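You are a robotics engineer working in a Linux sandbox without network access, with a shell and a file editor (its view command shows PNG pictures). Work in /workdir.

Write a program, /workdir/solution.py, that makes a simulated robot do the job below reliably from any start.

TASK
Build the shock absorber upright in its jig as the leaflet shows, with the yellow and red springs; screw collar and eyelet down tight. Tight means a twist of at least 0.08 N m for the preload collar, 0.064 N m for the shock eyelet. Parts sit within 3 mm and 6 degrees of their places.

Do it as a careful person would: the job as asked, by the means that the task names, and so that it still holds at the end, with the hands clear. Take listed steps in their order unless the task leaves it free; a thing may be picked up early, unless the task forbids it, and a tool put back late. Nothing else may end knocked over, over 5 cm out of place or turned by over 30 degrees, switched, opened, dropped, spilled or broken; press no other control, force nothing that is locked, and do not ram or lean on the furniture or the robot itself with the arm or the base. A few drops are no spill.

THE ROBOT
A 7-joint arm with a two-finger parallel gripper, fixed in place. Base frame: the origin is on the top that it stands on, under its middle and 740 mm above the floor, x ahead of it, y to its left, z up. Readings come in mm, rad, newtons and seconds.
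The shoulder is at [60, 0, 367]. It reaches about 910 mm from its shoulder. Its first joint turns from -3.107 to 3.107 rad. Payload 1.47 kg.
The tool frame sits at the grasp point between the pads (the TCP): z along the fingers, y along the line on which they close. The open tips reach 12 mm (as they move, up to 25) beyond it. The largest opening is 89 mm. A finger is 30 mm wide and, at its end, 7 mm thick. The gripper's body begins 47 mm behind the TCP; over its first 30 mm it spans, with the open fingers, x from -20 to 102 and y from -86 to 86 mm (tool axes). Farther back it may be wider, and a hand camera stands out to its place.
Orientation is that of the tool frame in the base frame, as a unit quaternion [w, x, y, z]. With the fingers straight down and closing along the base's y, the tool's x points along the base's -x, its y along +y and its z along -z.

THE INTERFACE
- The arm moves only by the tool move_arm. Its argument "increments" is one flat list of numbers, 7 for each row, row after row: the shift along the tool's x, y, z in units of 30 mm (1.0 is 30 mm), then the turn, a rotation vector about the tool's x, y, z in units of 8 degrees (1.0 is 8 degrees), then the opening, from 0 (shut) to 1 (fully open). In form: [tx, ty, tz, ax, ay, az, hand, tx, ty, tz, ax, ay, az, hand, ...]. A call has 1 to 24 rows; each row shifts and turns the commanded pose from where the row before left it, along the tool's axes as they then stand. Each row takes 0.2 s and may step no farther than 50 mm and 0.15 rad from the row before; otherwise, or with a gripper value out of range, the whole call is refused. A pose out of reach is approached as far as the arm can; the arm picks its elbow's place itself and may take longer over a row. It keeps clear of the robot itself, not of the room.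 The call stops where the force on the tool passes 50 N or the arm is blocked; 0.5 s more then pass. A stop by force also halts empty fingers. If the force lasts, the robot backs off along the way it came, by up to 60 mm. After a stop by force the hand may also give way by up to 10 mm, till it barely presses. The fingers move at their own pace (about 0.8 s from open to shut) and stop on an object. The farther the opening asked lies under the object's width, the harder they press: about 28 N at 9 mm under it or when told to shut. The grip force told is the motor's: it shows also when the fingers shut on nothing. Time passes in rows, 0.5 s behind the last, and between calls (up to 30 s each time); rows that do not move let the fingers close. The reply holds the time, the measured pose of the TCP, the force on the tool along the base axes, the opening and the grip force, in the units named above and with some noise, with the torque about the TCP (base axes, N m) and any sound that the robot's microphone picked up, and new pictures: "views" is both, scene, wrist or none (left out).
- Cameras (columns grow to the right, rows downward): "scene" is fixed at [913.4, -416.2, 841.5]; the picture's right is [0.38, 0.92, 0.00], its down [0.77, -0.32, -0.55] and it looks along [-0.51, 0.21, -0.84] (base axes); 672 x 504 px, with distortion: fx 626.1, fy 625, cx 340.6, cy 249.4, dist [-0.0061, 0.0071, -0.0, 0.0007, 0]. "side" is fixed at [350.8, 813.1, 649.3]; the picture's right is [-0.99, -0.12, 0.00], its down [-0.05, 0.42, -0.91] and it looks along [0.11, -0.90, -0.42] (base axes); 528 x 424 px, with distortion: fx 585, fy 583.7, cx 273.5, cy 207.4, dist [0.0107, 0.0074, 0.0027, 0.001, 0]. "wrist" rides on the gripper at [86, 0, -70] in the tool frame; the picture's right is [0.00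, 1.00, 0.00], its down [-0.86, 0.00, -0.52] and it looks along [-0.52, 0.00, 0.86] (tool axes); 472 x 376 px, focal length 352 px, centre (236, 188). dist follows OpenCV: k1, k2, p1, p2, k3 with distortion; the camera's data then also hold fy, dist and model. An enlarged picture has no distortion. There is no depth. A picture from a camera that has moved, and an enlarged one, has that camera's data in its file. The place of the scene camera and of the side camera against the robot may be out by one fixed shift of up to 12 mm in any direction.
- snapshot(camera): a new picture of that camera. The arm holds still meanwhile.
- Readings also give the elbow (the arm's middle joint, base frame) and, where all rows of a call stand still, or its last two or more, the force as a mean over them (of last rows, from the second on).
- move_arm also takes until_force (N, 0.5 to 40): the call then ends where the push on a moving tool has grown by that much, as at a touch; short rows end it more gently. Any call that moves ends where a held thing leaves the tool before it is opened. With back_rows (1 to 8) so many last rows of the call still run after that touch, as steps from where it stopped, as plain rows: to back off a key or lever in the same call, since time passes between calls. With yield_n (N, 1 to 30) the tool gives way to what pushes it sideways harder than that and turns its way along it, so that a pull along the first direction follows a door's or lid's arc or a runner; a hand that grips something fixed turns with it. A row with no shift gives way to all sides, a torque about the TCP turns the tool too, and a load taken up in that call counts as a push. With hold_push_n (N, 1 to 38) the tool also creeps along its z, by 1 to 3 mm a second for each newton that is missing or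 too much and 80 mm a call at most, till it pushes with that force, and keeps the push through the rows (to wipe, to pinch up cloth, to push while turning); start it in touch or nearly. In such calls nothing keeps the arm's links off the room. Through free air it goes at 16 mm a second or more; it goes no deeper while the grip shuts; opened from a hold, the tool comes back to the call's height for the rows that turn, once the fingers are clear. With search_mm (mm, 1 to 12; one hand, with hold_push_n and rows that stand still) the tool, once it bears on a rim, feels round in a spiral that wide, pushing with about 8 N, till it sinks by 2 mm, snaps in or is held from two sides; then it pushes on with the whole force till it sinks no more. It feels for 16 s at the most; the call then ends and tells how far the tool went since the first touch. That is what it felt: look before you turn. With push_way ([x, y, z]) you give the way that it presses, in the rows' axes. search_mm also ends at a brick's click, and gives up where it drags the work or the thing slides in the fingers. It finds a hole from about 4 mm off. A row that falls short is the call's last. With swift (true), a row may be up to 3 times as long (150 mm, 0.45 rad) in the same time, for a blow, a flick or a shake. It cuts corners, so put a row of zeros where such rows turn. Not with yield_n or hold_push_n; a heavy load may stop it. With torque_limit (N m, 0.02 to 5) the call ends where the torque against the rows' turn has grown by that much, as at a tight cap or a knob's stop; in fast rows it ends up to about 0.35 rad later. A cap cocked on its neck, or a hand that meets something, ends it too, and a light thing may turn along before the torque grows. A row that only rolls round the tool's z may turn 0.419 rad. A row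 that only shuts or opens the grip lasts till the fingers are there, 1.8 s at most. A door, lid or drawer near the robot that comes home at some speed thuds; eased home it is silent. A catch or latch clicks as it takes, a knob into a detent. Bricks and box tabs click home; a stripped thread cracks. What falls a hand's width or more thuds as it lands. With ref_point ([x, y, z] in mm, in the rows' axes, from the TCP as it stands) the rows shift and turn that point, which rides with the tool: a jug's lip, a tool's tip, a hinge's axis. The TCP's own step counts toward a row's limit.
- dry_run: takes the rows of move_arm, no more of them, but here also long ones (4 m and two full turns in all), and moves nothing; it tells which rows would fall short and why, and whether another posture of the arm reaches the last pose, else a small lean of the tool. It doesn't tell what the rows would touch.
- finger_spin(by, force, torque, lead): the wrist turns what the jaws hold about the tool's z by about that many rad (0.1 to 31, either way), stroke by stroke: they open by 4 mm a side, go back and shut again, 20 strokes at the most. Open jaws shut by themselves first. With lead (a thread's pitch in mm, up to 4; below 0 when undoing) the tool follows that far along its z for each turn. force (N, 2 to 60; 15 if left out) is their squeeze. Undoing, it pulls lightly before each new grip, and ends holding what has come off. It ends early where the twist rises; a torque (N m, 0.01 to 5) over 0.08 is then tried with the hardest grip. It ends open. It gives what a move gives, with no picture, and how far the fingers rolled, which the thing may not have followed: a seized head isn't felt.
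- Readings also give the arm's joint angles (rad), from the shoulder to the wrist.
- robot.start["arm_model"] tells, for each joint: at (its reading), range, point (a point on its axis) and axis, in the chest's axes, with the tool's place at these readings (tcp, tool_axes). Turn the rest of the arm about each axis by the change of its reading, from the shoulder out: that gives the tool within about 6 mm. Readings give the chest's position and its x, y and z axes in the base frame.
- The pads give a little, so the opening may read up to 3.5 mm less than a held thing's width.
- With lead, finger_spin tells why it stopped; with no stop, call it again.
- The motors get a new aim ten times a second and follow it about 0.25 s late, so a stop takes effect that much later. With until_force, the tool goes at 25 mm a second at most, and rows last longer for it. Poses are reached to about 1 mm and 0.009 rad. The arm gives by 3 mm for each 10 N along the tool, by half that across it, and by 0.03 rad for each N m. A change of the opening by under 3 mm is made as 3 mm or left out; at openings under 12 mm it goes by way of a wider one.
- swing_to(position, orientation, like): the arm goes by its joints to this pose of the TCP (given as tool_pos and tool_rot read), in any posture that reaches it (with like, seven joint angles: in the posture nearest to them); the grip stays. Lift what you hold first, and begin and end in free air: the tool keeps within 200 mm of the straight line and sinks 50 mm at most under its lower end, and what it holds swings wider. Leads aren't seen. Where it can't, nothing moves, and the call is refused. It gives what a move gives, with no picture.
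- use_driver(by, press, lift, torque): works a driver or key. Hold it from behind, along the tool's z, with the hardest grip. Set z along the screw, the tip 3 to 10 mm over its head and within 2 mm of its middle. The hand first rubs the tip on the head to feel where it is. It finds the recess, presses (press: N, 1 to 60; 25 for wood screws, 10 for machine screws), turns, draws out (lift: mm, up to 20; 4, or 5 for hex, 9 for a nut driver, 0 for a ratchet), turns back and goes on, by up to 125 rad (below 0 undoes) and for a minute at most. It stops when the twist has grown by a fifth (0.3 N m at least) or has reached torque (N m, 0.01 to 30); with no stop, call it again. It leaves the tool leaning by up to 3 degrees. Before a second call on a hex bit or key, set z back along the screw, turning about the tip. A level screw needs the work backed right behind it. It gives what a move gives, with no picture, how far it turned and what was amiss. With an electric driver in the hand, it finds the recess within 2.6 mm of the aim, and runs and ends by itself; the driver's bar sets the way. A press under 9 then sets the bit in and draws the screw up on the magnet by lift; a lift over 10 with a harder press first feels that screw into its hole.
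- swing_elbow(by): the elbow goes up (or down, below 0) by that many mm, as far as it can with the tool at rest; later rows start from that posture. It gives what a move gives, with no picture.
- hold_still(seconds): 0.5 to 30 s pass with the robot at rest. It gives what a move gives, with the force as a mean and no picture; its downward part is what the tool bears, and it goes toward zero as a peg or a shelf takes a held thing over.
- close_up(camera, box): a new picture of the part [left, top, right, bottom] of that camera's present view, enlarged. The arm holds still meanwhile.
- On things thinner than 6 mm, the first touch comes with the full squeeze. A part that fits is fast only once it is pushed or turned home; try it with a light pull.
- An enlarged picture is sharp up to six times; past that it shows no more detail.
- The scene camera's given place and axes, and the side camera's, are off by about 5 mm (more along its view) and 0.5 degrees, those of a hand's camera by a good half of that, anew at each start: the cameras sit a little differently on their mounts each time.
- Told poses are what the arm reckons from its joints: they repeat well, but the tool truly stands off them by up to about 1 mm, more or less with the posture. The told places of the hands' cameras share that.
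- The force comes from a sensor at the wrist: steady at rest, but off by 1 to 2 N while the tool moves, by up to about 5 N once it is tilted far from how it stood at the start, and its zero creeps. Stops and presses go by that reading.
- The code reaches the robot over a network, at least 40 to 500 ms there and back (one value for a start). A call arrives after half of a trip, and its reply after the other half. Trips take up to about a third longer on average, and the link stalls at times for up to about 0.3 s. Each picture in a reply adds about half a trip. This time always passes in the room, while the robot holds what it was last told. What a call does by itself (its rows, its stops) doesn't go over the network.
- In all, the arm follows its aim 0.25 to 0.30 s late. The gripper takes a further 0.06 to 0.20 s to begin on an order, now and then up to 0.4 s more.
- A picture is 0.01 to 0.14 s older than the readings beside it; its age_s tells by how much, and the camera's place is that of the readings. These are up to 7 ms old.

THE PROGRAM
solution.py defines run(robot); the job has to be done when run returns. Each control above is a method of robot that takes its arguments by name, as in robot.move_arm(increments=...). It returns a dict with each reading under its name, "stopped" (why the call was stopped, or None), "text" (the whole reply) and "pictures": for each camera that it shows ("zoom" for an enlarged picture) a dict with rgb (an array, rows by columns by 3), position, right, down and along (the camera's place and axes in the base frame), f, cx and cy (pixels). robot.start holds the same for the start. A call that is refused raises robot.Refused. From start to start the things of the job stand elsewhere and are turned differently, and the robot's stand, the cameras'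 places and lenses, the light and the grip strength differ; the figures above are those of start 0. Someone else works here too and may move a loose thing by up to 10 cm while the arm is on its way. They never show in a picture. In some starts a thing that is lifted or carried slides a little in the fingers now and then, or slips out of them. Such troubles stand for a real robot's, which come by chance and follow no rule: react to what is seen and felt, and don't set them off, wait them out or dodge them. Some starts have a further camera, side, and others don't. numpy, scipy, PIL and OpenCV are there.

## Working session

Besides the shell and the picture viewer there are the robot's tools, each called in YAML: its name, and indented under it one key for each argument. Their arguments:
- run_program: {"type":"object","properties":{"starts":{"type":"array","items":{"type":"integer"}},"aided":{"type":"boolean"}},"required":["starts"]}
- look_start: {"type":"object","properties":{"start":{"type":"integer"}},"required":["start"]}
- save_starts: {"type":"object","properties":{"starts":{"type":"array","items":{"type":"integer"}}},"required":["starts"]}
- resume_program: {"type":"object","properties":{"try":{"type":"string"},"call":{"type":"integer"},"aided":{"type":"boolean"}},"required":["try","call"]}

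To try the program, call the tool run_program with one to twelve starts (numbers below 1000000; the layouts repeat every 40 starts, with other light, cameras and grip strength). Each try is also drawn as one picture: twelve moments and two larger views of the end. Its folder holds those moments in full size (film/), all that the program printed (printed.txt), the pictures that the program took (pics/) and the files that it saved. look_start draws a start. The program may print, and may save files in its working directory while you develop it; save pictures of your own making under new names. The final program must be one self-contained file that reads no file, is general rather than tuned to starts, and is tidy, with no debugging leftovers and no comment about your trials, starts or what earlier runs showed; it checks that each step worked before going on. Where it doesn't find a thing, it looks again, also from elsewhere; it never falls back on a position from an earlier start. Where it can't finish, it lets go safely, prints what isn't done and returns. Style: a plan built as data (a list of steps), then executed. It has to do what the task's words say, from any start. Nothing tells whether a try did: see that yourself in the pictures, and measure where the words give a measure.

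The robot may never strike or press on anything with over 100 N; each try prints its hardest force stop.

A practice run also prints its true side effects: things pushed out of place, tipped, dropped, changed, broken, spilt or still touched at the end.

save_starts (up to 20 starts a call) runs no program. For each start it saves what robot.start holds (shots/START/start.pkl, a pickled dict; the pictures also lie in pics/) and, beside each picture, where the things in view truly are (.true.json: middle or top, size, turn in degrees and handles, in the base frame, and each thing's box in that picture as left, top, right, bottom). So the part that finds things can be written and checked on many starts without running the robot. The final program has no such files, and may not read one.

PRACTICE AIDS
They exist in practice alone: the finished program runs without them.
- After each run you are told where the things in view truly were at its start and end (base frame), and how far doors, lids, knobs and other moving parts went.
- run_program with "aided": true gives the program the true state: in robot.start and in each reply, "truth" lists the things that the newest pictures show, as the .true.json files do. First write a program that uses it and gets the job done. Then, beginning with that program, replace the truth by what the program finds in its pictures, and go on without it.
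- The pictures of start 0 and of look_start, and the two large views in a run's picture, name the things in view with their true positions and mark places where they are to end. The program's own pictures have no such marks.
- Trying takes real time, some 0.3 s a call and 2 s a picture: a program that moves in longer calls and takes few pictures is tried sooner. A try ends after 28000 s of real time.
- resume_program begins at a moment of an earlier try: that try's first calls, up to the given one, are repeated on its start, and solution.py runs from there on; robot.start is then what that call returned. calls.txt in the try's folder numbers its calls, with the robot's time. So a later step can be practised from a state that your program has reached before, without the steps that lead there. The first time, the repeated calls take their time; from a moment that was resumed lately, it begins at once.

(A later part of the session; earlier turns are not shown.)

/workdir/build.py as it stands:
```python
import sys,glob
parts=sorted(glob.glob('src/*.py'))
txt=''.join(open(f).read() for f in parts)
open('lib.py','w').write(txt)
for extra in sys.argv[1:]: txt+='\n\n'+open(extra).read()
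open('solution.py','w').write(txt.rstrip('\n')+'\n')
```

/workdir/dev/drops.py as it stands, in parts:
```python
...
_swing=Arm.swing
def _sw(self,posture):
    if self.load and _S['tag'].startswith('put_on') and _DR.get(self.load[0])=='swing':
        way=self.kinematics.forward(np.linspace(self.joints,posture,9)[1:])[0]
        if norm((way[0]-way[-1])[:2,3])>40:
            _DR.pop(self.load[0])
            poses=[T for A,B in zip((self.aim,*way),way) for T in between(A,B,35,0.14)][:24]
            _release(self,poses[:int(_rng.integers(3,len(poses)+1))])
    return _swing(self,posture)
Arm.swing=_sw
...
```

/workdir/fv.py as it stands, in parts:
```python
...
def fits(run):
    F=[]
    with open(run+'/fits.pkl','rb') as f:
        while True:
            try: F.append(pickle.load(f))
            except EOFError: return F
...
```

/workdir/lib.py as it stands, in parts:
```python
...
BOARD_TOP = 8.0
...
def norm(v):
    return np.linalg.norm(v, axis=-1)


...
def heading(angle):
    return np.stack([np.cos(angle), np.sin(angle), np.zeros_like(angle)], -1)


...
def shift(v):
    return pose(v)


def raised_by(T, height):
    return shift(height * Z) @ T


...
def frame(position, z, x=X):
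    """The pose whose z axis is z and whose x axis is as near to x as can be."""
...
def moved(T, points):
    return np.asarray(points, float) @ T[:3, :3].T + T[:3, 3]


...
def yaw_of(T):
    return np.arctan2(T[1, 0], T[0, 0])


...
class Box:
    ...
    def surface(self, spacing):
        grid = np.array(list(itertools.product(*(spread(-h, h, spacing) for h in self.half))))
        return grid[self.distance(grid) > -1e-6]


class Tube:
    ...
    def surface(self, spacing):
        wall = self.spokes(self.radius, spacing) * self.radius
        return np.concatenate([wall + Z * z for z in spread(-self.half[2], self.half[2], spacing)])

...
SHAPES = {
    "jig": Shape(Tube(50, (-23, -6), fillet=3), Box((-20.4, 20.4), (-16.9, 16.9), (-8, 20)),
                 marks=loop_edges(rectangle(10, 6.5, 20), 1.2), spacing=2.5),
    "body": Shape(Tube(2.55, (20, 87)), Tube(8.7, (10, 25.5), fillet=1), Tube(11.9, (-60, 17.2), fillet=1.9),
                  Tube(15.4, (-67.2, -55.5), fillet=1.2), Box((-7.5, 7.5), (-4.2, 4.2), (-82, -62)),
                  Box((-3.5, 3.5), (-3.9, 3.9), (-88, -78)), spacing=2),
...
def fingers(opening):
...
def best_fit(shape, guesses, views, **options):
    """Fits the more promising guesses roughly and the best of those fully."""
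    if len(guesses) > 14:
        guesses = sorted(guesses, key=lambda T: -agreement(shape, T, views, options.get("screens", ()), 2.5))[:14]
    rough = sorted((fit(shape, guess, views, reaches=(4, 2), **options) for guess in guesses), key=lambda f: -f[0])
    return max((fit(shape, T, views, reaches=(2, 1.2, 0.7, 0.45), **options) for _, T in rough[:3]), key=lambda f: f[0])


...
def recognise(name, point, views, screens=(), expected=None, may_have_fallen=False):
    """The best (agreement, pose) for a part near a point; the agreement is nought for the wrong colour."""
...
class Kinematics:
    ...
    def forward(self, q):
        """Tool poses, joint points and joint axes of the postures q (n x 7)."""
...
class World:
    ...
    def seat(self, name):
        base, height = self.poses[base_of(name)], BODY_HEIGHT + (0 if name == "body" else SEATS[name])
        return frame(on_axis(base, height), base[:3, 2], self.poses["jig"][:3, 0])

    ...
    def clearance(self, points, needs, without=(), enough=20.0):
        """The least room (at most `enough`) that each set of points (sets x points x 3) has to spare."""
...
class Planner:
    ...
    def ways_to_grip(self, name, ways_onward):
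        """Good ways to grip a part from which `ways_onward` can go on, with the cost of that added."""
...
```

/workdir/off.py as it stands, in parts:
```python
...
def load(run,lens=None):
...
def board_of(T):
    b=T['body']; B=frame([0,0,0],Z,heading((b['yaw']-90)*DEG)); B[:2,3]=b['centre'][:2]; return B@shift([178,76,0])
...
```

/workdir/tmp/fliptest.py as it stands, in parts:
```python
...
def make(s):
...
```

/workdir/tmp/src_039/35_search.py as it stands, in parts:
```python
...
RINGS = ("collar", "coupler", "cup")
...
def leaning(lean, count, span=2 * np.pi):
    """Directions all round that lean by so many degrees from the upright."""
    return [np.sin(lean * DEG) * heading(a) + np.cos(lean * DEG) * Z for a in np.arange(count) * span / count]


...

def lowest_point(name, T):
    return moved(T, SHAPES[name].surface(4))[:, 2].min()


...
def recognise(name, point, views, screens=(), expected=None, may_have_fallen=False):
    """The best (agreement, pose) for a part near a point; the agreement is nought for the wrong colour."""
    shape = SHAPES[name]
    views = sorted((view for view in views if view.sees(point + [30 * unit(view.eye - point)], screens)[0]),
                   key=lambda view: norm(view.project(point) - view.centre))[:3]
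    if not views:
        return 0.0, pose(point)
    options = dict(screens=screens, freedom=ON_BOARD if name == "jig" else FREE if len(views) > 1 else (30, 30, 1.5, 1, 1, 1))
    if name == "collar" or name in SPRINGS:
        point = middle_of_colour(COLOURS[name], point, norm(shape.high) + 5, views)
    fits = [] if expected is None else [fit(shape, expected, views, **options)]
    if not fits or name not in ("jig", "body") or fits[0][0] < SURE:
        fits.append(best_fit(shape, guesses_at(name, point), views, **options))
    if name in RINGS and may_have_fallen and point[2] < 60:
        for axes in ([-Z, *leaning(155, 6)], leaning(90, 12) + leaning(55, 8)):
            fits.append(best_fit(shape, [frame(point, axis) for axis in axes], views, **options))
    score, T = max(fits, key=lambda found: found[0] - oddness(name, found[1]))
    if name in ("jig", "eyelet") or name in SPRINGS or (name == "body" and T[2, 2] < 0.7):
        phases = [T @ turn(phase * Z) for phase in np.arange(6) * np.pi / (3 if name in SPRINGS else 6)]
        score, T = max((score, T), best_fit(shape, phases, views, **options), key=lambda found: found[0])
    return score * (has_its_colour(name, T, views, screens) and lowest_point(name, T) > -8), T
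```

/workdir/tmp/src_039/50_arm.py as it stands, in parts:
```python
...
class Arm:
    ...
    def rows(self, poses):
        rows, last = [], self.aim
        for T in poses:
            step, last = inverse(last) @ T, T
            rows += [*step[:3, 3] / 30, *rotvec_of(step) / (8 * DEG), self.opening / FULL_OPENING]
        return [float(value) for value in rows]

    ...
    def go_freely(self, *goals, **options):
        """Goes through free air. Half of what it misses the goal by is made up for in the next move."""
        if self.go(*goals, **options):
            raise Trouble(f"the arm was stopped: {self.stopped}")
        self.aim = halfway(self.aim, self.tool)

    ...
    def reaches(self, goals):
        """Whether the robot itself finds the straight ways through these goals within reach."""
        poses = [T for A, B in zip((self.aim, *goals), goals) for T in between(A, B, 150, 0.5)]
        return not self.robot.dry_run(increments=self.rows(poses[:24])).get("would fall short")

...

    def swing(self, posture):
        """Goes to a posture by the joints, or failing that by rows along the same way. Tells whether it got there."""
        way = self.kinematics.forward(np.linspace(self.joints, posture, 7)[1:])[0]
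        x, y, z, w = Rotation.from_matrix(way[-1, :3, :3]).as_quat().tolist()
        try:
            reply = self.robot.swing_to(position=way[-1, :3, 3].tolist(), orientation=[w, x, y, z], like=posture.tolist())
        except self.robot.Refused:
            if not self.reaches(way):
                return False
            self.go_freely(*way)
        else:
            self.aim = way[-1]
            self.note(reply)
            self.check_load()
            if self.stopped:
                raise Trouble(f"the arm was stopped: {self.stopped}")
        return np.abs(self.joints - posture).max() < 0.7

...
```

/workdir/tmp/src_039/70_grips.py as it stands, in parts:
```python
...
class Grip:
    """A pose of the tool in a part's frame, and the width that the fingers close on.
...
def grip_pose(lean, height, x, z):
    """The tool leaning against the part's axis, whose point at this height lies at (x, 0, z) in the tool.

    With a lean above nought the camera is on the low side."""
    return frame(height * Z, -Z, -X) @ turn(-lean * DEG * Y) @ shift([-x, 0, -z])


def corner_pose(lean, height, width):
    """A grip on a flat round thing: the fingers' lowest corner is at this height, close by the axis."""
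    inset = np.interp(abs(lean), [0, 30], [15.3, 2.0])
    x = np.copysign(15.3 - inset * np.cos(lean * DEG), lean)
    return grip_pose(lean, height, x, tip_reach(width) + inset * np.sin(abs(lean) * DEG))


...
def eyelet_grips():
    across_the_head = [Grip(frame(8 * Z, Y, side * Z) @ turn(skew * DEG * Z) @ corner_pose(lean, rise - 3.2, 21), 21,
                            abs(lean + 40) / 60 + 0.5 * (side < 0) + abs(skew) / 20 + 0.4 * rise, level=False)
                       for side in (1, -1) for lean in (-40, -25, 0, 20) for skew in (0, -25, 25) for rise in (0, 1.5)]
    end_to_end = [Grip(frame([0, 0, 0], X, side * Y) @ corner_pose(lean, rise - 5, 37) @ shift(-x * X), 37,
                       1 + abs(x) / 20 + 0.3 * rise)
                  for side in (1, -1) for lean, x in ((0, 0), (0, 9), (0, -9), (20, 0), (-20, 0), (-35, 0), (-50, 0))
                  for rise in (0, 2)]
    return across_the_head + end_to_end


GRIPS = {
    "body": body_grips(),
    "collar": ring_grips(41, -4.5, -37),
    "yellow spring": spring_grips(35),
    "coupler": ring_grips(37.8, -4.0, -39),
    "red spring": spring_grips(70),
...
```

```bash
cd /workdir && for s in 64 56 36; do echo == $s; cat runs/039_start$s/printed.txt | tail -12; grep -n -E "rec eyelet" runs/039_start$s/log.txt | tail -4 | cut -c1-220; done; cat tmp/t5.py
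```

```text
== 64
Trouble: the collar slipped out of the fingers.
Trouble: the fingers did not close on the red spring as they should.
Trouble: the red spring slipped out of the fingers.
Trouble: the cup slipped out of the fingers.
Trouble: the eyelet slipped out of the fingers.
Trouble: there is no room to grip the eyelet.
Trouble: there is no room to grip the eyelet.
Trouble: there is no room to grip the eyelet.
Trouble: there is no room to grip the eyelet.
Trouble: there is no room to grip the eyelet.
Trouble: there is no room to grip the eyelet.
Not done: put the eyelet on; screw the eyelet down tight; take the hand away.
1393:1406.5  rec eyelet 0.61 [464.8, -8.1, 9.4] ax[-0.399, 0.793, -0.461] yaw115.7 1.2s  TRUE [466.0, -9.0, 9.0] tilt81 yaw117.0
1422:1433.0  rec eyelet 0.83 [465.1, -8.7, 9.9] ax[0.441, -0.885, 0.149] yaw126.2 1.2s  TRUE [466.0, -9.0, 9.0] tilt81 yaw117.0
1462:1466.6  rec eyelet 0.84 [464.9, -8.5, 9.8] ax[0.454, -0.878, 0.152] yaw127.7 1.5s  TRUE [466.0, -9.0, 9.0] tilt81 yaw117.0
1489:1495.8  rec eyelet 0.90 [465.2, -8.3, 9.5] ax[0.452, -0.879, 0.148] yaw131.9 1.2s  TRUE [466.0, -9.0, 9.0] tilt81 yaw117.0
== 56
Trouble: the collar slipped out of the fingers.
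Trouble: the collar slipped out of the fingers.
Trouble: the collar slipped out of the fingers.
Trouble: the collar slipped out of the fingers.
Trouble: the coupler slipped out of the fingers.
Trouble: the red spring slipped out of the fingers.
Trouble: the fingers did not close on the eyelet as they should.
Trouble: the eyelet slipped out of the fingers.
Trouble: there is no room to grip the eyelet.
Trouble: there is no room to grip the eyelet.
Trouble: there is no room to grip the eyelet.
The shock absorber is built.
1674:2141.7  rec eyelet 0.82 [322.3, 131.5, 14.7] ax[-0.985, -0.151, -0.086] yaw98.7 1.4s  TRUE [323.0, 132.0, 14.0] tilt94 yaw-82.0
1705:2182.2  rec eyelet 0.91 [322.8, 131.5, 14.9] ax[-0.984, -0.15, -0.091] yaw98.7 1.4s  TRUE [323.0, 132.0, 14.0] tilt94 yaw-82.0
1772:2276.0  rec eyelet 0.88 [498.8, 125.2, 212.6] ax[-0.004, -0.004, 1.0] yaw-2.4 1.5s  TRUE [499.0, 125.0, 212.0] tilt0 yaw-2.0
1978:2519.8  rec eyelet 0.88 [498.6, 125.2, 207.3] ax[-0.01, 0.002, 1.0] yaw178.8 1.4s  TRUE [499.0, 125.0, 207.0] tilt0 yaw-2.0
== 36
Trouble: the collar slipped out of the fingers.
Trouble: the yellow spring slipped out of the fingers.
Trouble: the coupler slipped out of the fingers.
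Trouble: the red spring slipped out of the fingers.
Trouble: the eyelet slipped out of the fingers.
Trouble: the eyelet is nowhere to be seen.
Trouble: the eyelet is nowhere to be seen.
Trouble: the eyelet is nowhere to be seen.
Trouble: the eyelet is nowhere to be seen.
Trouble: the eyelet is nowhere to be seen.
Trouble: the eyelet is nowhere to be seen.
Not done: put the eyelet on; screw the eyelet down tight; take the hand away.
2507:2696.1  rec eyelet 0.56 [675.3, 350.3, 7.5] ax[0.999, 0.016, 0.035] yaw-91.7 1.0s  TRUE [422.0, 270.0, 27.0] tilt0 yaw-145.0
2516:2710.4  rec eyelet 0.51 [671.5, 348.3, 7.8] ax[1.0, -0.024, 0.006] yaw89.0 1.3s  TRUE [422.0, 270.0, 27.0] tilt0 yaw-145.0
2517:2710.4  rec eyelet 0.00 [734.4, 244.0, 7.7] ax[0.066, 0.68, 0.73] yaw107.2 0.5s  TRUE [422.0, 270.0, 27.0] tilt0 yaw-145.0
2526:2721.7  rec eyelet 0.00 [736.0, 250.7, 8.8] ax[-0.012, 0.993, 0.114] yaw142.9 1.1s  TRUE [422.0, 270.0, 27.0] tilt0 yaw-145.0
import sys; sys.path.insert(0,'.'); sys.path.insert(0,'tmp')
from fliptest import *
_watch=__import__('signal').alarm(560)
for s in range(int(sys.argv[1]),39,2):
    if s==19: continue
    w=make(s); w.world.stack.pop(); P=w.world.poses; line='%2d'%s
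    P['body']=P['board']@BODY_HOME
    r=w.planner.ways_to_grip('body',w.planner.ways_to_seat); seen=[]
    for o in r:
        k=(lean(o.detail[0]),round(float(o.detail[0].cost),2))
        if k not in [x[0] for x in seen]: seen.append((k,round(float(o.cost),2)))
    print(line,seen[:4],flush=True)
```

```bash
cd /workdir && python3 - <<'EOF'
import re
def sub(f,a,b):
    s=open(f).read(); assert s.count(a)==1,(f,a,s.count(a)); open(f,'w').write(s.replace(a,b))
sub('src/35_search.py','''def lowest_point(name, T):''','''def guesses_after_a_fall(name, point):
    """Further ways in which a part may have come to rest, in groups of like ones."""
    if name == "eyelet":
        return [[frame([*point[:2], ground + 18.5], Z, way) for way in leaning(90, 7, np.pi) for ground in (0, BOARD_TOP)],
                [frame(point, way, Z) for way in leaning(81, 14)]]
    groups = ([-Z, *leaning(155, 6)], leaning(90, 12) + leaning(55, 8)) if name in RINGS else ()
    return [[frame(point, axis) for axis in axes] for axes in groups]


def lowest_point(name, T):''')
sub('src/35_search.py','''    if name in RINGS and may_have_fallen and point[2] < 60:
        for axes in ([-Z, *leaning(155, 6)], leaning(90, 12) + leaning(55, 8)):
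            fits.append(best_fit(shape, [frame(point, axis) for axis in axes], views, **options))
''','''    if may_have_fallen and point[2] < 60:
        fits += [best_fit(shape, guesses, views, **options) for guesses in guesses_after_a_fall(name, point)]
''')
sub('src/70_grips.py','''    end_to_end = [Grip(frame([0, 0, 0], X, side * Y) @ corner_pose(lean, rise - 5, 37) @ shift(-x * X), 37,
                       1 + abs(x) / 20 + 0.3 * rise)
                  for side in (1, -1) for lean, x in ((0, 0), (0, 9), (0, -9), (20, 0), (-20, 0), (-35, 0), (-50, 0))
                  for rise in (0, 2)]
    return across_the_head + end_to_end
''','''    end_to_end = [Grip(frame([0, 0, 0], X, side * Y) @ corner_pose(lean, rise - 5, 37) @ shift(-x * X), 37,
                       1 + abs(x) / 20 + 0.3 * rise)
                  for side in (1, -1) for lean, x in ((0, 0), (0, 9), (0, -9), (20, 0), (-20, 0), (-35, 0), (-50, 0))
                  for rise in (0, 2)]
    by_the_faces = [Grip(frame(8 * Z, X, side * Z) @ corner_pose(lean, height, 10) @ shift(x * side * X), 10,
                         3 + abs(lean) / 60 + height / 20, level=False)
                    for side in (1, -1) for lean, x in ((0, 9), (-30, 0), (30, 0)) for height in (-7, -1) if lean * side >= 0]
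    return across_the_head + end_to_end + by_the_faces
''')
sub('src/50_arm.py','''    def swing(self, posture):
        """Goes to a posture by the joints, or failing that by rows along the same way. Tells whether it got there."""
        way = self.kinematics.forward(np.linspace(self.joints, posture, 7)[1:])[0]
        x, y, z, w = Rotation.from_matrix(way[-1, :3, :3]).as_quat().tolist()
        try:
            reply = self.robot.swing_to(position=way[-1, :3, 3].tolist(), orientation=[w, x, y, z], like=posture.tolist())
        except self.robot.Refused:
            if not self.reaches(way):
                return False
            self.go_freely(*way)
        else:
            self.aim = way[-1]
''','''    def swing(self, posture, short=False):
        """Goes to a posture by the joints; failing that in short swings, or by rows. Tells whether it got there."""
        goal = self.kinematics.forward(posture)[0][0]
        x, y, z, w = Rotation.from_matrix(goal[:3, :3]).as_quat().tolist()
        try:
            reply = self.robot.swing_to(position=goal[:3, 3].tolist(), orientation=[w, x, y, z], like=posture.tolist())
        except self.robot.Refused:
            if not short:
                return all(self.swing(q, short=True) for q in np.linspace(self.joints, posture, 7)[1:])
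            if not self.reaches([goal]):
                return False
            self.go_freely(goal)
        else:
            self.aim = goal
''')
EOF
sed -i 's/^def _sw(self,posture):/def _sw(self,posture,short=False):/; s/return _swing(self,posture)$/return _swing(self,posture,short)/' dev/drops.py
python3 build.py dev/hooks.py
grep -n "eyelet" runs/039_start36/log.txt | tail -60 | grep -v view | cut -c1-200 | head -40
```

```text
2383:2542.1  rec eyelet 0.38 [124.2, 153.7, 15.7] ax[-0.065, -0.914, -0.4] yaw-38.5 0.4s  TRUE [422.0, 270.0, 27.0] tilt0 yaw-145.0
2384:2542.1 >> confirm:eyelet
2385:2542.1  rec eyelet 0.00 [733.0, 238.8, 1.8] ax[-0.029, 0.932, 0.361] yaw109.3 0.4s  TRUE [422.0, 270.0, 27.0] tilt0 yaw-145.0
2386:2542.1 >> confirm:eyelet
2395:2555.8  rec eyelet 0.00 [736.2, 244.7, 10.9] ax[0.003, 0.98, 0.2] yaw134.4 1.0s  TRUE [422.0, 270.0, 27.0] tilt0 yaw-145.0
2396:2555.8 !! search the eyelet is nowhere to be seen
2397:2555.8 !! survey the eyelet is nowhere to be seen
2398:2555.8 !! recover the eyelet is nowhere to be seen
2425:2584.5  rec eyelet 0.00 [420.9, 278.3, 31.5] ax[0.154, -0.961, -0.23] yaw-151.1 2.1s  TRUE [422.0, 270.0, 27.0] tilt0 yaw-145.0
2426:2584.5  rec eyelet 0.39 [521.0, 69.5, 15.3] ax[-0.687, -0.33, -0.647] yaw-16.9 1.0s  TRUE [422.0, 270.0, 27.0] tilt0 yaw-145.0
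2427:2584.5 >> search:eyelet
2428:2584.5  rec eyelet 0.00 [420.9, 278.3, 31.5] ax[0.154, -0.961, -0.23] yaw-151.1 2.1s  TRUE [422.0, 270.0, 27.0] tilt0 yaw-145.0
2429:2584.5 >> confirm:eyelet
2437:2609.1  rec eyelet 0.38 [422.5, 270.0, 13.8] ax[-0.789, 0.604, 0.111] yaw-124.8 1.6s  TRUE [422.0, 270.0, 27.0] tilt0 yaw-145.0
2438:2609.1  rec eyelet 0.39 [521.0, 69.5, 15.3] ax[-0.687, -0.33, -0.647] yaw-16.9 1.1s  TRUE [422.0, 270.0, 27.0] tilt0 yaw-145.0
2439:2609.1 >> confirm:eyelet
2449:2626.0  rec eyelet 0.00 [512.0, 71.5, 15.7] ax[0.953, -0.192, -0.236] yaw56.7 1.5s  TRUE [422.0, 270.0, 27.0] tilt0 yaw-145.0
2450:2626.0  rec eyelet 0.00 [346.4, -32.4, 0.7] ax[0.59, -0.441, -0.676] yaw21.6 1.1s  TRUE [422.0, 270.0, 27.0] tilt0 yaw-145.0
2451:2626.0 >> confirm:eyelet
2460:2641.5  rec eyelet 0.00 [368.2, -27.0, 6.2] ax[-0.992, -0.051, 0.114] yaw79.4 1.2s  TRUE [422.0, 270.0, 27.0] tilt0 yaw-145.0
2461:2641.5  rec eyelet 0.60 [692.7, 348.8, 21.8] ax[0.939, 0.007, -0.343] yaw-39.7 0.6s  TRUE [422.0, 270.0, 27.0] tilt0 yaw-145.0
2462:2641.5 >> confirm:eyelet
2473:2659.3  rec eyelet 0.39 [695.3, 350.6, 14.7] ax[-0.996, -0.016, 0.09] yaw82.3 1.3s  TRUE [422.0, 270.0, 27.0] tilt0 yaw-145.0
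2474:2659.3 >> confirm:eyelet
2481:2667.6  rec eyelet 0.00 [448.6, 171.6, 208.3] ax[-0.062, -0.064, 0.996] yaw146.3 1.5s  TRUE [422.0, 270.0, 27.0] tilt0 yaw-145.0
2505:2696.1  rec eyelet 0.33 [124.8, 151.5, 19.2] ax[0.339, -0.906, 0.253] yaw36.9 0.5s  TRUE [422.0, 270.0, 27.0] tilt0 yaw-145.0
2506:2696.1 >> confirm:eyelet
2507:2696.1  rec eyelet 0.56 [675.3, 350.3, 7.5] ax[0.999, 0.016, 0.035] yaw-91.7 1.0s  TRUE [422.0, 270.0, 27.0] tilt0 yaw-145.0
2508:2696.1 >> confirm:eyelet
2516:2710.4  rec eyelet 0.51 [671.5, 348.3, 7.8] ax[1.0, -0.024, 0.006] yaw89.0 1.3s  TRUE [422.0, 270.0, 27.0] tilt0 yaw-145.0
2517:2710.4  rec eyelet 0.00 [734.4, 244.0, 7.7] ax[0.066, 0.68, 0.73] yaw107.2 0.5s  TRUE [422.0, 270.0, 27.0] tilt0 yaw-145.0
2518:2710.4 >> confirm:eyelet
2526:2721.7  rec eyelet 0.00 [736.0, 250.7, 8.8] ax[-0.012, 0.993, 0.114] yaw142.9 1.1s  TRUE [422.0, 270.0, 27.0] tilt0 yaw-145.0
2527:2721.7 !! search the eyelet is nowhere to be seen
2528:2721.7 !! survey the eyelet is nowhere to be seen
2529:2721.7 !! recover the eyelet is nowhere to be seen
```

```bash
cd /workdir && python3 - <<'EOF'
def sub(f,a,b):
    s=open(f).read(); assert s.count(a)==1,(f,a,s.count(a)); open(f,'w').write(s.replace(a,b))
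sub('src/70_grips.py','''    end_to_end = [Grip(frame([0, 0, 0], X, side * Y) @ corner_pose(lean, rise - 5, 37) @ shift(-x * X), 37,
                       1 + abs(x) / 20 + 0.3 * rise)
                  for side in (1, -1) for lean, x in ((0, 0), (0, 9), (0, -9), (20, 0), (-20, 0), (-35, 0), (-50, 0))
                  for rise in (0, 2)]
''','''    end_to_end = [Grip(frame([0, 0, 0], up, side * np.cross(Z, up)) @ corner_pose(lean, low + rise, 37) @ shift(-x * X), 37,
                       cost + abs(x) / 20 + 0.3 * rise, level=False)
                  for up, low, cost in ((X, -5, 1), (Y, -3.2, 2)) for side in (1, -1) for rise in (0, 2)
                  for lean, x in ((0, 0), (0, 9), (0, -9), (20, 0), (-20, 0), (-35, 0), (-50, 0))]
''')
EOF
git diff --stat 2>/dev/null; diff tmp/src_039/70_grips.py src/70_grips.py; sed -n 2429,2437p runs/039_start36/log.txt | cut -c1-120
```

```text
55,59c55,62
<     end_to_end = [Grip(frame([0, 0, 0], X, side * Y) @ corner_pose(lean, rise - 5, 37) @ shift(-x * X), 37,
<                        1 + abs(x) / 20 + 0.3 * rise)
<                   for side in (1, -1) for lean, x in ((0, 0), (0, 9), (0, -9), (20, 0), (-20, 0), (-35, 0), (-50, 0))
<                   for rise in (0, 2)]
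<     return across_the_head + end_to_end
---
>     end_to_end = [Grip(frame([0, 0, 0], up, side * np.cross(Z, up)) @ corner_pose(lean, low + rise, 37) @ shift(-x * X), 37,
>                        cost + abs(x) / 20 + 0.3 * rise, level=False)
>                   for up, low, cost in ((X, -5, 1), (Y, -3.2, 2)) for side in (1, -1) for rise in (0, 2)
>                   for lean, x in ((0, 0), (0, 9), (0, -9), (20, 0), (-20, 0), (-35, 0), (-50, 0))]
>     by_the_faces = [Grip(frame(8 * Z, X, side * Z) @ corner_pose(lean, height, 10) @ shift(x * side * X), 10,
>                          3 + abs(lean) / 60 + height / 20, level=False)
>                     for side in (1, -1) for lean, x in ((0, 9), (-30, 0), (30, 0)) for height in (-7, -1) if lean * side >= 0]
>     return across_the_head + end_to_end + by_the_faces
2584.5 >> confirm:eyelet
2600.2    #1681 swing 0  [428.0, 297.6, 124.9] F [0.6, -0.4, -0.2] T [0.03, 0.17, -0.05] w 50.0 q [0.57, 0.48, 0.1, 1.99
2601.8    #1682 move_ 1  [428.0, 297.6, 124.9] F [0.66, -0.45, -0.17] T [0.03, 0.17, -0.05] w 50.0 q [0.57, 0.48, 0.1, 1
2601.8    view 383 confirm:eyelet
2605.8    #1684 swing 0  [436.2, 292.4, 124.7] F [0.4, -0.7, -0.2] T [0.07, 0.13, -0.05] w 50.0 q [0.65, 0.47, 0.04, 2.0
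2608.3    #1685 swing 0  [444.5, 287.7, 124.6] F [0.6, -0.5, -0.1] T [0.04, 0.17, -0.05] w 50.0 q [0.75, 0.46, -0.04, 2.
2609.1    #1686 move_ 1  [444.5, 287.7, 124.6] F [0.63, -0.5, -0.07] T [0.04, 0.16, -0.05] w 50.0 q [0.75, 0.46, -0.04, 
2609.1    view 384 confirm:eyelet
2609.1  rec eyelet 0.38 [422.5, 270.0, 13.8] ax[-0.789, 0.604, 0.111] yaw-124.8 1.6s  TRUE [422.0, 270.0, 27.0] tilt0 ya
```

```bash
cd /workdir && python3 - <<'EOF'
def sub(f,a,b):
    s=open(f).read(); assert s.count(a)==1,(f,a,s.count(a)); open(f,'w').write(s.replace(a,b))
sub('src/70_grips.py','''    end_to_end = [Grip(frame([0, 0, 0], up, side * np.cross(Z, up)) @ corner_pose(lean, low + rise, 37) @ shift(-x * X), 37,
                       cost + abs(x) / 20 + 0.3 * rise, level=False)
                  for up, low, cost in ((X, -5, 1), (Y, -3.2, 2)) for side in (1, -1) for rise in (0, 2)
                  for lean, x in ((0, 0), (0, 9), (0, -9), (20, 0), (-20, 0), (-35, 0), (-50, 0))]
''','''    end_to_end = [Grip(frame([0, 0, 0], X, side * Y) @ corner_pose(lean, rise - 5, 37) @ shift(-x * X), 37,
                       1 + abs(x) / 20 + 0.3 * rise)
                  for side in (1, -1) for lean, x in ((0, 0), (0, 9), (0, -9), (20, 0), (-20, 0), (-35, 0), (-50, 0))
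                  for rise in (0, 2)]
''')
EOF
python3 build.py dev/hooks.py
cat > tmp/t6.py <<'EOF'
import sys; sys.path.insert(0,'.'); sys.path.insert(0,'tmp')
from fliptest import *
__import__('signal').alarm(500)
V,lens=load('runs/039_start36'); N={v.number:v for v in V}
lens.error=N[384].d['error']; lens.gain=N[384].d['gain']
for p in ([420.9,278.3,31.5],[422,270,12],[428,275,12]):
    s,T=recognise('eyelet',np.array(p),[N[383],N[384]],(),None,True); print('%.2f'%s,T[:3,3].round(1),T[:3,2].round(2),round(np.degrees(yaw_of(T))))
W=[N[k] for k in range(377,383)]; print([v.tag for v in W])
B=board_of(V[0].truth) if 'body' in V[0].truth else None
for p in ([422,270,12],[420,278,12]):
    s,T=recognise('eyelet',np.array(p,float),W,(),None,True); print('wide %.2f'%s,T[:3,3].round(1),T[:3,2].round(2),round(np.degrees(yaw_of(T))))
for g in GRIPS['eyelet']:
    if g.width==10:
        F=moved(g.tool,fingers(10).surface(2)); print(lean(g),round(g.cost,2),'x',F[:,0].min().round(1),'pad z range at x<8:',F[F[:,0]<8][:,2].min().round(1),F[F[:,0]<8][:,2].max().round(1),'tool z',g.tool[:3,2].round(2),'tool x',g.tool[:3,0].round(2))
EOF
python3 tmp/t6.py
```

```text
0.53 [420.9 273.7  27.2] [ 0.03 -0.22  0.97] -146
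0.90 [421.9 270.6  26.3] [-0.  0.  1.] -144
0.90 [421.9 270.6  26.3] [-0.  0.  1.] 36
['survey:', 'survey:', 'survey:', 'survey:', 'survey:', 'survey:']
wide 0.77 [422.3 269.9  27. ] [-0.01  0.    1.  ] -145
wide 0.77 [422.3 269.9  27. ] [-0.01  0.    1.  ] 35
90 2.65 x -7.0 pad z range at x<8: -16.3 14.3 tool z [-1.  0.  0.] tool x [ 0.  0. -1.]
90 2.95 x -1.0 pad z range at x<8: -16.3 14.3 tool z [-1.  0.  0.] tool x [ 0.  0. -1.]
120 3.15 x -7.0 pad z range at x<8: -1.8 30.8 tool z [-0.87  0.    0.5 ] tool x [-0.5   0.   -0.87]
120 3.45 x -1.0 pad z range at x<8: 1.1 20.9 tool z [-0.87  0.    0.5 ] tool x [-0.5   0.   -0.87]
-90 2.65 x -7.0 pad z range at x<8: -16.3 14.3 tool z [-1.  0.  0.] tool x [0. 0. 1.]
-90 2.95 x -1.0 pad z range at x<8: -16.3 14.3 tool z [-1.  0.  0.] tool x [0. 0. 1.]
-120 3.15 x -7.0 pad z range at x<8: -1.8 30.8 tool z [-0.87  0.    0.5 ] tool x [0.5  0.   0.87]
-120 3.45 x -1.0 pad z range at x<8: 1.1 20.9 tool z [-0.87  0.    0.5 ] tool x [0.5  0.   0.87]
```

```bash
cd /workdir && python3 - <<'EOF'
def sub(f,a,b):
    s=open(f).read(); assert s.count(a)==1,(f,a,s.count(a)); open(f,'w').write(s.replace(a,b))
sub('src/70_grips.py','''    by_the_faces = [Grip(frame(8 * Z, X, side * Z) @ corner_pose(lean, height, 10) @ shift(x * side * X), 10,
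                         3 + abs(lean) / 60 + height / 20, level=False)
                    for side in (1, -1) for lean, x in ((0, 9), (-30, 0), (30, 0)) for height in (-7, -1) if lean * side >= 0]
''','''    by_the_faces = [Grip(frame(16 * Z, X, side * Z) @ corner_pose(0, height, 10), 10, 3 + height / 20, level=False)
                    for side in (1, -1) for height in (-7, -4, -0.5)]
''')
EOF
python3 build.py dev/hooks.py
cat > tmp/t7.py <<'EOF'
import sys; sys.path.insert(0,'.'); sys.path.insert(0,'tmp')
from fliptest import *
__import__('signal').alarm(550)
seed=int(sys.argv[1]); rng=np.random.default_rng(seed); t0=time.time()
S=SHAPES['eyelet'].surface(2)
while time.time()-t0<330:
    s=int(rng.integers(0,39))
    if s==19: continue
    w=make(s); W=w.world; P=W.poses; B=P['board']
    for n in ('collar','yellow spring','coupler','red spring','cup'): P[n]=W.seat(n); W.stack.append(n)
    P['green spring']=B@shift([210,60,43]); P.pop('eyelet')
    kind=rng.choice(['flat','rim','up'],p=[.55,.35,.1]); where=rng.choice(['edge','green','jig','fit'])
    a=rng.uniform(0,6.28)
    R={'flat':frame([0,0,0],heading(a)-0.08*Z,np.cross(Z,heading(a))),'rim':frame([0,0,0],heading(a)+0.15*Z,Z),'up':frame([0,0,0],Z,heading(a))}[kind]
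    for _ in range(200):
        b=rng.uniform(0,6.28)
        c={'edge':[rng.uniform(-200,200),rng.choice([-1,1])*rng.uniform(150,175)],'green':[210,60]+heading(b)[:2]*rng.uniform(20,45),'jig':[0,35]+heading(b)[:2]*rng.uniform(25,75),'fit':[-198,-76]+heading(b)[:2]*rng.uniform(0,50)}[where]
        T=shift(moved(B,[*c,60]))@R
        for k in range(130):
            if W.clearance(moved(T,S)[None],np.zeros(len(S)))[0]<0.5: break
            T=raised_by(T,-0.5)
        low=moved(T,S)[:,2].min()
        if min(abs(low),abs(low-8),abs(low-22) if where=='jig' else 9)<1.2: break
    else: continue
    P['eyelet']=T
    r=w.planner.ways_to_grip('eyelet',w.planner.ways_to_seat); how='seat'
    if not r: r=w.planner.ways_to_grip('eyelet',w.planner.ways_to_set_down); how='down'
    print(s,kind,where,np.round(c).tolist(),'z %.0f'%T[2,3],'NONE' if not r else '%s w%d c%.1f'%(how,r[0].detail[0].width,r[0].cost),'reach %.0f'%norm(T[:2,3]),flush=True)
EOF
nproc; for k in 1 2 3 4; do OMP_NUM_THREADS=1 python3 tmp/t7.py $k > tmp/t7_$k.txt 2>&1 & done; wait; cat tmp/t7_?.txt | wc -l; cat tmp/t7_?.txt | awk '{print $2,$3,$8,($8=="NONE"?"":$9)}' | sort | uniq -c; grep -h NONE tmp/t7_?.txt | head -30
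```

```text
2
108
      3 flat edge down w37
      9 flat edge seat w21
      2 flat fit NONE 
      4 flat fit down w37
      9 flat fit seat w21
      4 flat green NONE 
      4 flat green down w37
      5 flat green seat w21
      3 flat jig NONE 
      2 flat jig down w21
      2 flat jig down w37
      7 flat jig seat w21
      3 rim edge down w37
     10 rim edge seat w10
      2 rim fit NONE 
      4 rim fit down w37
      5 rim fit seat w10
      4 rim green NONE 
      7 rim green down w37
      2 rim green seat w10
      3 rim jig NONE 
      2 rim jig down w37
      3 up edge NONE 
      3 up fit NONE 
      2 up green NONE 
      2 up jig NONE 
      2 up jig seat w21
16 rim fit [-196.0, -86.0] z 18 NONE reach 738
34 rim green [229.0, 92.0] z 18 NONE reach 184
12 rim jig [4.0, -11.0] z 32 NONE reach 543
15 flat jig [44.0, 28.0] z 28 NONE reach 406
7 up green [207.0, 100.0] z 26 NONE reach 250
0 flat fit [-194.0, -87.0] z 14 NONE reach 721
12 up fit [-193.0, -67.0] z 26 NONE reach 746
8 rim green [243.0, 85.0] z 18 NONE reach 286
36 rim jig [44.0, 30.0] z 32 NONE reach 444
3 rim fit [-197.0, -78.0] z 18 NONE reach 613
24 flat green [201.0, 92.0] z 14 NONE reach 211
37 up edge [-122.0, 152.0] z 26 NONE reach 523
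26 up edge [39.0, -175.0] z 18 NONE reach 469
12 flat fit [-199.0, -81.0] z 14 NONE reach 758
32 rim green [234.0, 34.0] z 18 NONE reach 168
38 up jig [9.0, 0.0] z 40 NONE reach 469
25 flat green [224.0, 86.0] z 14 NONE reach 178
37 up green [203.0, 104.0] z 26 NONE reach 197
3 up fit [-202.0, -65.0] z 26 NONE reach 615
29 flat jig [-42.0, 39.0] z 28 NONE reach 543
29 up fit [-188.0, -92.0] z 26 NONE reach 705
8 flat green [203.0, 95.0] z 14 NONE reach 319
21 flat green [238.0, 61.0] z 14 NONE reach 217
35 rim jig [-33.0, 98.0] z 18 NONE reach 495
31 rim green [195.0, 33.0] z 18 NONE reach 353
31 flat jig [54.0, 14.0] z 28 NONE reach 487
23 up jig [46.0, -1.0] z 26 NONE reach 467
30 up edge [54.0, -163.0] z 18 NONE reach 582
```

```bash
cd /workdir && python3 - <<'EOF'
def sub(f,a,b):
    s=open(f).read(); assert s.count(a)==1,(f,a,s.count(a)); open(f,'w').write(s.replace(a,b))
sub('src/70_grips.py','''    return across_the_head + end_to_end + by_the_faces
''','''    from_the_top = [Grip(grip_pose(lean, 6, 0, 17), 10, 2 + abs(lean) / 60, level=False) for lean in (0, -25, 25)]
    return across_the_head + end_to_end + by_the_faces + from_the_top
''')
EOF
python3 build.py dev/hooks.py
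sed -e "s/p=\[.55,.35,.1\]/p=[0,0,1]/; s/<330/<60/" tmp/t7.py > tmp/t8.py; for k in 1 2; do OMP_NUM_THREADS=1 python3 tmp/t8.py $k > tmp/t8_$k.txt 2>&1 & done; wait; cat tmp/t8_?.txt
```

```text
18 up jig [50.0, 18.0] z 40 seat w21 c0.9 reach 402
16 up fit [-196.0, -86.0] z 26 seat w10 c4.9 reach 738
10 up edge [185.0, -168.0] z 18 seat w10 c3.2 reach 492
12 up fit [-159.0, -60.0] z 26 seat w21 c2.7 reach 712
22 up jig [39.0, 87.0] z 26 seat w10 c4.4 reach 429
26 up edge [-11.0, 157.0] z 18 seat w10 c3.0 reach 568
16 up fit [-236.0, -100.0] z 26 NONE reach 780
2 up jig [10.0, 77.0] z 40 seat w21 c0.9 reach 491
2 up jig [57.0, 37.0] z 40 seat w21 c1.0 reach 449
0 up jig [23.0, 9.0] z 40 seat w21 c1.2 reach 487
31 up edge [105.0, -167.0] z 18 seat w10 c3.0 reach 546
18 up jig [16.0, 9.0] z 40 seat w21 c1.2 reach 437
14 up edge [189.0, -169.0] z 18 seat w10 c3.2 reach 491
13 up fit [-185.0, -69.0] z 26 seat w21 c2.6 reach 660
8 up fit [-162.0, -84.0] z 26 seat w21 c1.5 reach 725
27 up edge [-44.0, 166.0] z 18 seat w10 c3.0 reach 546
38 up jig [44.0, 32.0] z 40 seat w21 c0.8 reach 426
27 up jig [69.0, 22.0] z 26 seat w10 c4.8 reach 470
29 up green [231.0, 31.0] z 26 NONE reach 271
15 up edge [-149.0, -164.0] z 18 seat w10 c3.0 reach 624
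8 up edge [113.0, 156.0] z 26 seat w10 c4.0 reach 391
20 up fit [-190.0, -74.0] z 26 seat w21 c1.3 reach 729
26 up jig [-6.0, 69.0] z 40 NONE reach 530
12 up green [208.0, 29.0] z 26 NONE reach 343
23 up edge [-34.0, -162.0] z 18 seat w10 c3.2 reach 599
22 up fit [-155.0, -86.0] z 26 seat w21 c1.0 reach 674
13 up jig [-44.0, -4.0] z 26 NONE reach 507
31 up fit [-195.0, -77.0] z 26 seat w10 c4.0 reach 752
25 up edge [-0.0, -164.0] z 18 seat w10 c3.1 reach 485
16 up jig [-42.0, -4.0] z 26 seat w10 c3.8 reach 566
5 up edge [193.0, -159.0] z 18 seat w10 c3.6 reach 339
0 up edge [122.0, -157.0] z 26 seat w21 c0.8 reach 463
32 up edge [51.0, -156.0] z 26 seat w21 c0.6 reach 411
7 up fit [-202.0, -52.0] z 26 NONE reach 686
28 up green [249.0, 69.0] z 26 NONE reach 251
2 up green [173.0, 78.0] z 26 NONE reach 328
37 up edge [-46.0, 165.0] z 18 seat w10 c3.4 reach 449
2 up jig [-33.0, 57.0] z 40 seat w21 c0.7 reach 535
31 up fit [-202.0, -93.0] z 26 NONE reach 765
21 up fit [-196.0, -75.0] z 26 seat w21 c1.5 reach 672
8 up green [203.0, 34.0] z 26 NONE reach 345
31 up edge [120.0, -164.0] z 18 seat w10 c3.0 reach 533
25 up green [180.0, 45.0] z 26 NONE reach 230
24 up fit [-158.0, -100.0] z 26 seat w21 c1.0 reach 616
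29 up fit [-236.0, -46.0] z 26 seat w10 c4.0 reach 744
3 up fit [-183.0, -119.0] z 26 seat w10 c3.2 reach 609
24 up green [171.0, 44.0] z 26 NONE reach 256
37 up jig [31.0, 89.0] z 26 seat w10 c8.4 reach 370
3 up green [203.0, 27.0] z 26 NONE reach 200
24 up green [231.0, 38.0] z 26 NONE reach 208
16 up fit [-236.0, -106.0] z 26 NONE reach 782
22 up fit [-207.0, -76.0] z 26 seat w10 c4.0 reach 716
16 up fit [-201.0, -72.0] z 26 seat w10 c4.0 reach 738
6 up jig [-46.0, 28.0] z 40 seat w21 c1.1 reach 547
15 up green [213.0, 89.0] z 26 seat w21 c1.1 reach 250
18 up fit [-149.0, -82.0] z 26 seat w21 c1.0 reach 616
6 up green [222.0, 34.0] z 26 NONE reach 279
26 up jig [9.0, 92.0] z 26 seat w10 c4.1 reach 524
10 up jig [39.0, -15.0] z 26 seat w10 c3.7 reach 513
21 up edge [-112.0, 163.0] z 18 seat w10 c3.3 reach 565
23 up green [178.0, 57.0] z 26 NONE reach 326
24 up green [218.0, 35.0] z 26 NONE reach 221
38 up edge [-120.0, -166.0] z 18 seat w10 c2.9 reach 656
22 up fit [-205.0, -53.0] z 26 seat w10 c4.3 reach 705
14 up green [184.0, 29.0] z 26 seat w10 c3.9 reach 364
36 up jig [-37.0, -17.0] z 26 seat w10 c4.1 reach 537
31 up green [169.0, 78.0] z 26 seat w10 c4.0 reach 356
35 up green [208.0, 30.0] z 26 NONE reach 302
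37 up fit [-201.0, -82.0] z 26 seat w10 c4.3 reach 631
15 up jig [43.0, 71.0] z 40 seat w21 c2.8 reach 411
24 up fit [-193.0, -63.0] z 26 NONE reach 634
7 up jig [19.0, -6.0] z 40 seat w21 c0.5 reach 461
31 up jig [38.0, 28.0] z 40 seat w21 c0.9 reach 497
26 up fit [-206.0, -61.0] z 26 NONE reach 707
30 up green [181.0, 67.0] z 26 NONE reach 350
14 up jig [63.0, 13.0] z 26 seat w10 c5.6 reach 480
2 up fit [-201.0, -76.0] z 26 seat w10 c4.7 reach 725
36 up fit [-196.0, -76.0] z 26 NONE reach 706
11 up edge [78.0, 153.0] z 26 seat w10 c3.8 reach 445
5 up jig [-9.0, 72.0] z 40 seat w10 c4.5 reach 411
33 up jig [-39.0, 77.0] z 26 seat w10 c3.8 reach 507
33 up fit [-204.0, -74.0] z 26 seat w10 c4.4 reach 713
20 up green [245.0, 43.0] z 26 NONE reach 281
11 up fit [-225.0, -71.0] z 26 seat w10 c3.6 reach 729
21 up jig [44.0, 28.0] z 40 seat w21 c1.1 reach 414
32 up fit [-211.0, -47.0] z 26 seat w10 c3.9 reach 621
32 up edge [194.0, 173.0] z 18 seat w10 c6.1 reach 235
20 up edge [-8.0, 158.0] z 18 seat w10 c3.5 reach 508
34 up fit [-232.0, -40.0] z 26 seat w21 c2.3 reach 663
17 up edge [-78.0, 166.0] z 18 seat w10 c3.0 reach 581
6 up green [181.0, 38.0] z 26 NONE reach 320
11 up jig [-13.0, 87.0] z 40 seat w21 c1.4 reach 519
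7 up green [211.0, 28.0] z 26 NONE reach 273
37 up jig [-35.0, 28.0] z 40 seat w21 c1.9 reach 443
27 up jig [-26.0, 62.0] z 40 seat w21 c1.3 reach 546
11 up green [254.0, 65.0] z 26 seat w21 c1.5 reach 252
37 up jig [7.0, 107.0] z 26 seat w10 c4.1 reach 393
27 up green [188.0, 39.0] z 26 NONE reach 355
38 up jig [-45.0, 88.0] z 26 seat w10 c4.8 reach 500
0 up fit [-214.0, -75.0] z 26 NONE reach 737
37 up jig [-24.0, -1.0] z 40 seat w21 c0.5 reach 439
38 up fit [-193.0, -85.0] z 26 seat w10 c3.4 reach 688
20 up jig [-61.0, 12.0] z 26 seat w10 c3.8 reach 580
7 up jig [36.0, -12.0] z 26 NONE reach 448
10 up jig [8.0, 97.0] z 26 NONE reach 505
14 up edge [200.0, 156.0] z 26 seat w10 c3.6 reach 305
32 up green [176.0, 46.0] z 26 NONE reach 224
36 up fit [-180.0, -33.0] z 26 seat w10 c3.5 reach 676
8 up green [243.0, 85.0] z 26 seat w10 c5.0 reach 286
34 up fit [-210.0, -57.0] z 26 NONE reach 647
8 up green [240.0, 55.0] z 26 NONE reach 303
7 up edge [-160.0, -161.0] z 18 seat w10 c2.9 reach 690
17 up fit [-200.0, -77.0] z 26 seat w10 c4.2 reach 724
37 up green [251.0, 63.0] z 26 NONE reach 157
38 up green [170.0, 76.0] z 26 seat w10 c4.9 reach 292
23 up fit [-158.0, -59.0] z 26 NONE reach 679
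9 up fit [-184.0, -103.0] z 26 NONE reach 717
1 up fit [-198.0, -76.0] z 26 seat w10 c3.5 reach 723
7 up fit [-200.0, -29.0] z 26 seat w10 c3.1 reach 677
24 up edge [-165.0, 165.0] z 18 seat w10 c3.5 reach 565
18 up fit [-210.0, -82.0] z 26 NONE reach 675
7 up green [188.0, 30.0] z 26 NONE reach 292
5 up green [225.0, 102.0] z 26 NONE reach 175
26 up jig [-13.0, -23.0] z 26 seat w21 c0.6 reach 518
2 up edge [-58.0, 155.0] z 26 seat w10 c3.1 reach 560
25 up jig [-39.0, 93.0] z 26 seat w10 c3.6 reach 440
28 up green [173.0, 34.0] z 26 seat w10 c4.7 reach 328
22 up green [212.0, 96.0] z 26 NONE reach 264
31 up jig [-30.0, 8.0] z 40 seat w21 c1.2 reach 567
10 up jig [-4.0, 76.0] z 40 NONE reach 522
38 up jig [-3.0, 107.0] z 26 seat w10 c4.3 reach 456
8 up edge [-3.0, -152.0] z 26 seat w21 c0.8 reach 620
16 up green [232.0, 81.0] z 26 NONE reach 280
26 up fit [-229.0, -110.0] z 26 NONE reach 729
37 up edge [-178.0, -162.0] z 18 seat w10 c3.0 reach 638
26 up fit [-196.0, -81.0] z 26 seat w10 c4.1 reach 696
34 up green [180.0, 69.0] z 26 NONE reach 238
29 up edge [73.0, 172.0] z 18 seat w10 c3.4 reach 442
29 up fit [-181.0, -123.0] z 26 seat w10 c2.8 reach 705
5 up jig [18.0, 86.0] z 40 seat w10 c6.1 reach 382
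35 up fit [-196.0, -26.0] z 26 seat w10 c2.5 reach 688
25 up green [197.0, 28.0] z 26 NONE reach 219
20 up edge [63.0, 172.0] z 18 seat w10 c3.2 reach 437
20 up green [184.0, 87.0] z 26 NONE reach 324
20 up edge [99.0, -151.0] z 26 seat w21 c1.1 reach 508
17 up fit [-205.0, -101.0] z 26 seat w21 c2.1 reach 736
10 up green [243.0, 79.0] z 26 NONE reach 289
10 up fit [-221.0, -36.0] z 26 seat w10 c4.2 reach 762
15 up jig [60.0, 37.0] z 26 seat w10 c5.8 reach 391
5 up green [191.0, 100.0] z 26 seat w10 c8.1 reach 209
10 up jig [-56.0, -7.0] z 26 seat w10 c3.8 reach 597
6 up edge [-33.0, -154.0] z 26 seat w21 c0.5 reach 574
0 up edge [77.0, 154.0] z 26 seat w10 c3.2 reach 426
20 up green [217.0, 95.0] z 26 NONE reach 291
10 up fit [-207.0, -82.0] z 26 seat w10 c4.0 reach 765
7 up fit [-179.0, -109.0] z 26 seat w21 c1.4 reach 684
21 up green [179.0, 57.0] z 26 NONE reach 276
37 up fit [-199.0, -81.0] z 26 seat w10 c4.2 reach 629
16 up jig [57.0, 7.0] z 26 NONE reach 468
0 up green [180.0, 40.0] z 26 NONE reach 328
17 up fit [-196.0, -77.0] z 26 seat w10 c4.2 reach 721
10 up fit [-212.0, -36.0] z 26 seat w10 c3.7 reach 753
30 up green [247.0, 36.0] z 26 seat w10 c4.7 reach 307
36 up green [190.0, 20.0] z 26 seat w10 c4.8 reach 322
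12 up green [239.0, 38.0] z 26 NONE reach 313
33 up fit [-203.0, -77.0] z 26 seat w10 c4.0 reach 713
14 up edge [-43.0, -164.0] z 18 seat w10 c3.0 reach 659
14 up fit [-202.0, -88.0] z 26 NONE reach 762
4 up fit [-241.0, -51.0] z 26 seat w21 c1.9 reach 749
17 up edge [-141.0, 175.0] z 18 seat w10 c2.9 reach 645
22 up edge [-157.0, -166.0] z 18 seat w10 c2.6 reach 714
17 up edge [-100.0, -165.0] z 18 seat w10 c2.9 reach 660
11 up jig [40.0, 94.0] z 26 seat w10 c4.0 reach 468
34 up green [226.0, 85.0] z 26 NONE reach 190
13 up jig [-9.0, 86.0] z 40 seat w21 c1.5 reach 460
11 up green [222.0, 102.0] z 26 seat w21 c1.0 reach 293
0 up jig [41.0, 15.0] z 40 seat w21 c1.6 reach 469
15 up edge [-98.0, -162.0] z 18 seat w10 c3.1 reach 575
16 up jig [-17.0, -3.0] z 40 seat w21 c1.3 reach 542
28 up edge [62.0, -159.0] z 18 seat w10 c3.4 reach 490
22 up green [182.0, 28.0] z 26 seat w10 c3.5 reach 323
22 up jig [-60.0, 71.0] z 26 seat w10 c3.4 reach 529
20 up fit [-208.0, -77.0] z 26 NONE reach 747
38 up jig [43.0, 13.0] z 40 seat w21 c0.8 reach 433
28 up fit [-171.0, -37.0] z 26 NONE reach 678
35 up edge [-123.0, 171.0] z 18 seat w10 c2.9 reach 574
18 up jig [-9.0, 109.0] z 26 seat w10 c3.5 reach 462
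5 up jig [32.0, 67.0] z 40 NONE reach 370
23 up green [247.0, 56.0] z 26 NONE reach 259
8 up fit [-205.0, -79.0] z 26 seat w10 c4.0 reach 762
1 up fit [-197.0, -95.0] z 26 seat w10 c3.0 reach 727
33 up green [241.0, 53.0] z 26 NONE reach 261
34 up fit [-205.0, -70.0] z 26 seat w10 c4.2 reach 647
17 up jig [-34.0, 54.0] z 40 seat w21 c0.9 reach 537
33 up fit [-200.0, -76.0] z 26 NONE reach 710
25 up jig [-22.0, 83.0] z 40 seat w10 c3.6 reach 423
34 up green [249.0, 81.0] z 26 NONE reach 170
7 up green [175.0, 45.0] z 26 NONE reach 298
13 up fit [-225.0, -42.0] z 26 NONE reach 692
```

```bash
cd /workdir && python3 build.py dev/hooks.py && python3 -c "import ast;ast.parse(open('solution.py').read())" && cp -r src tmp/src_041
```

```text
(no output)
```

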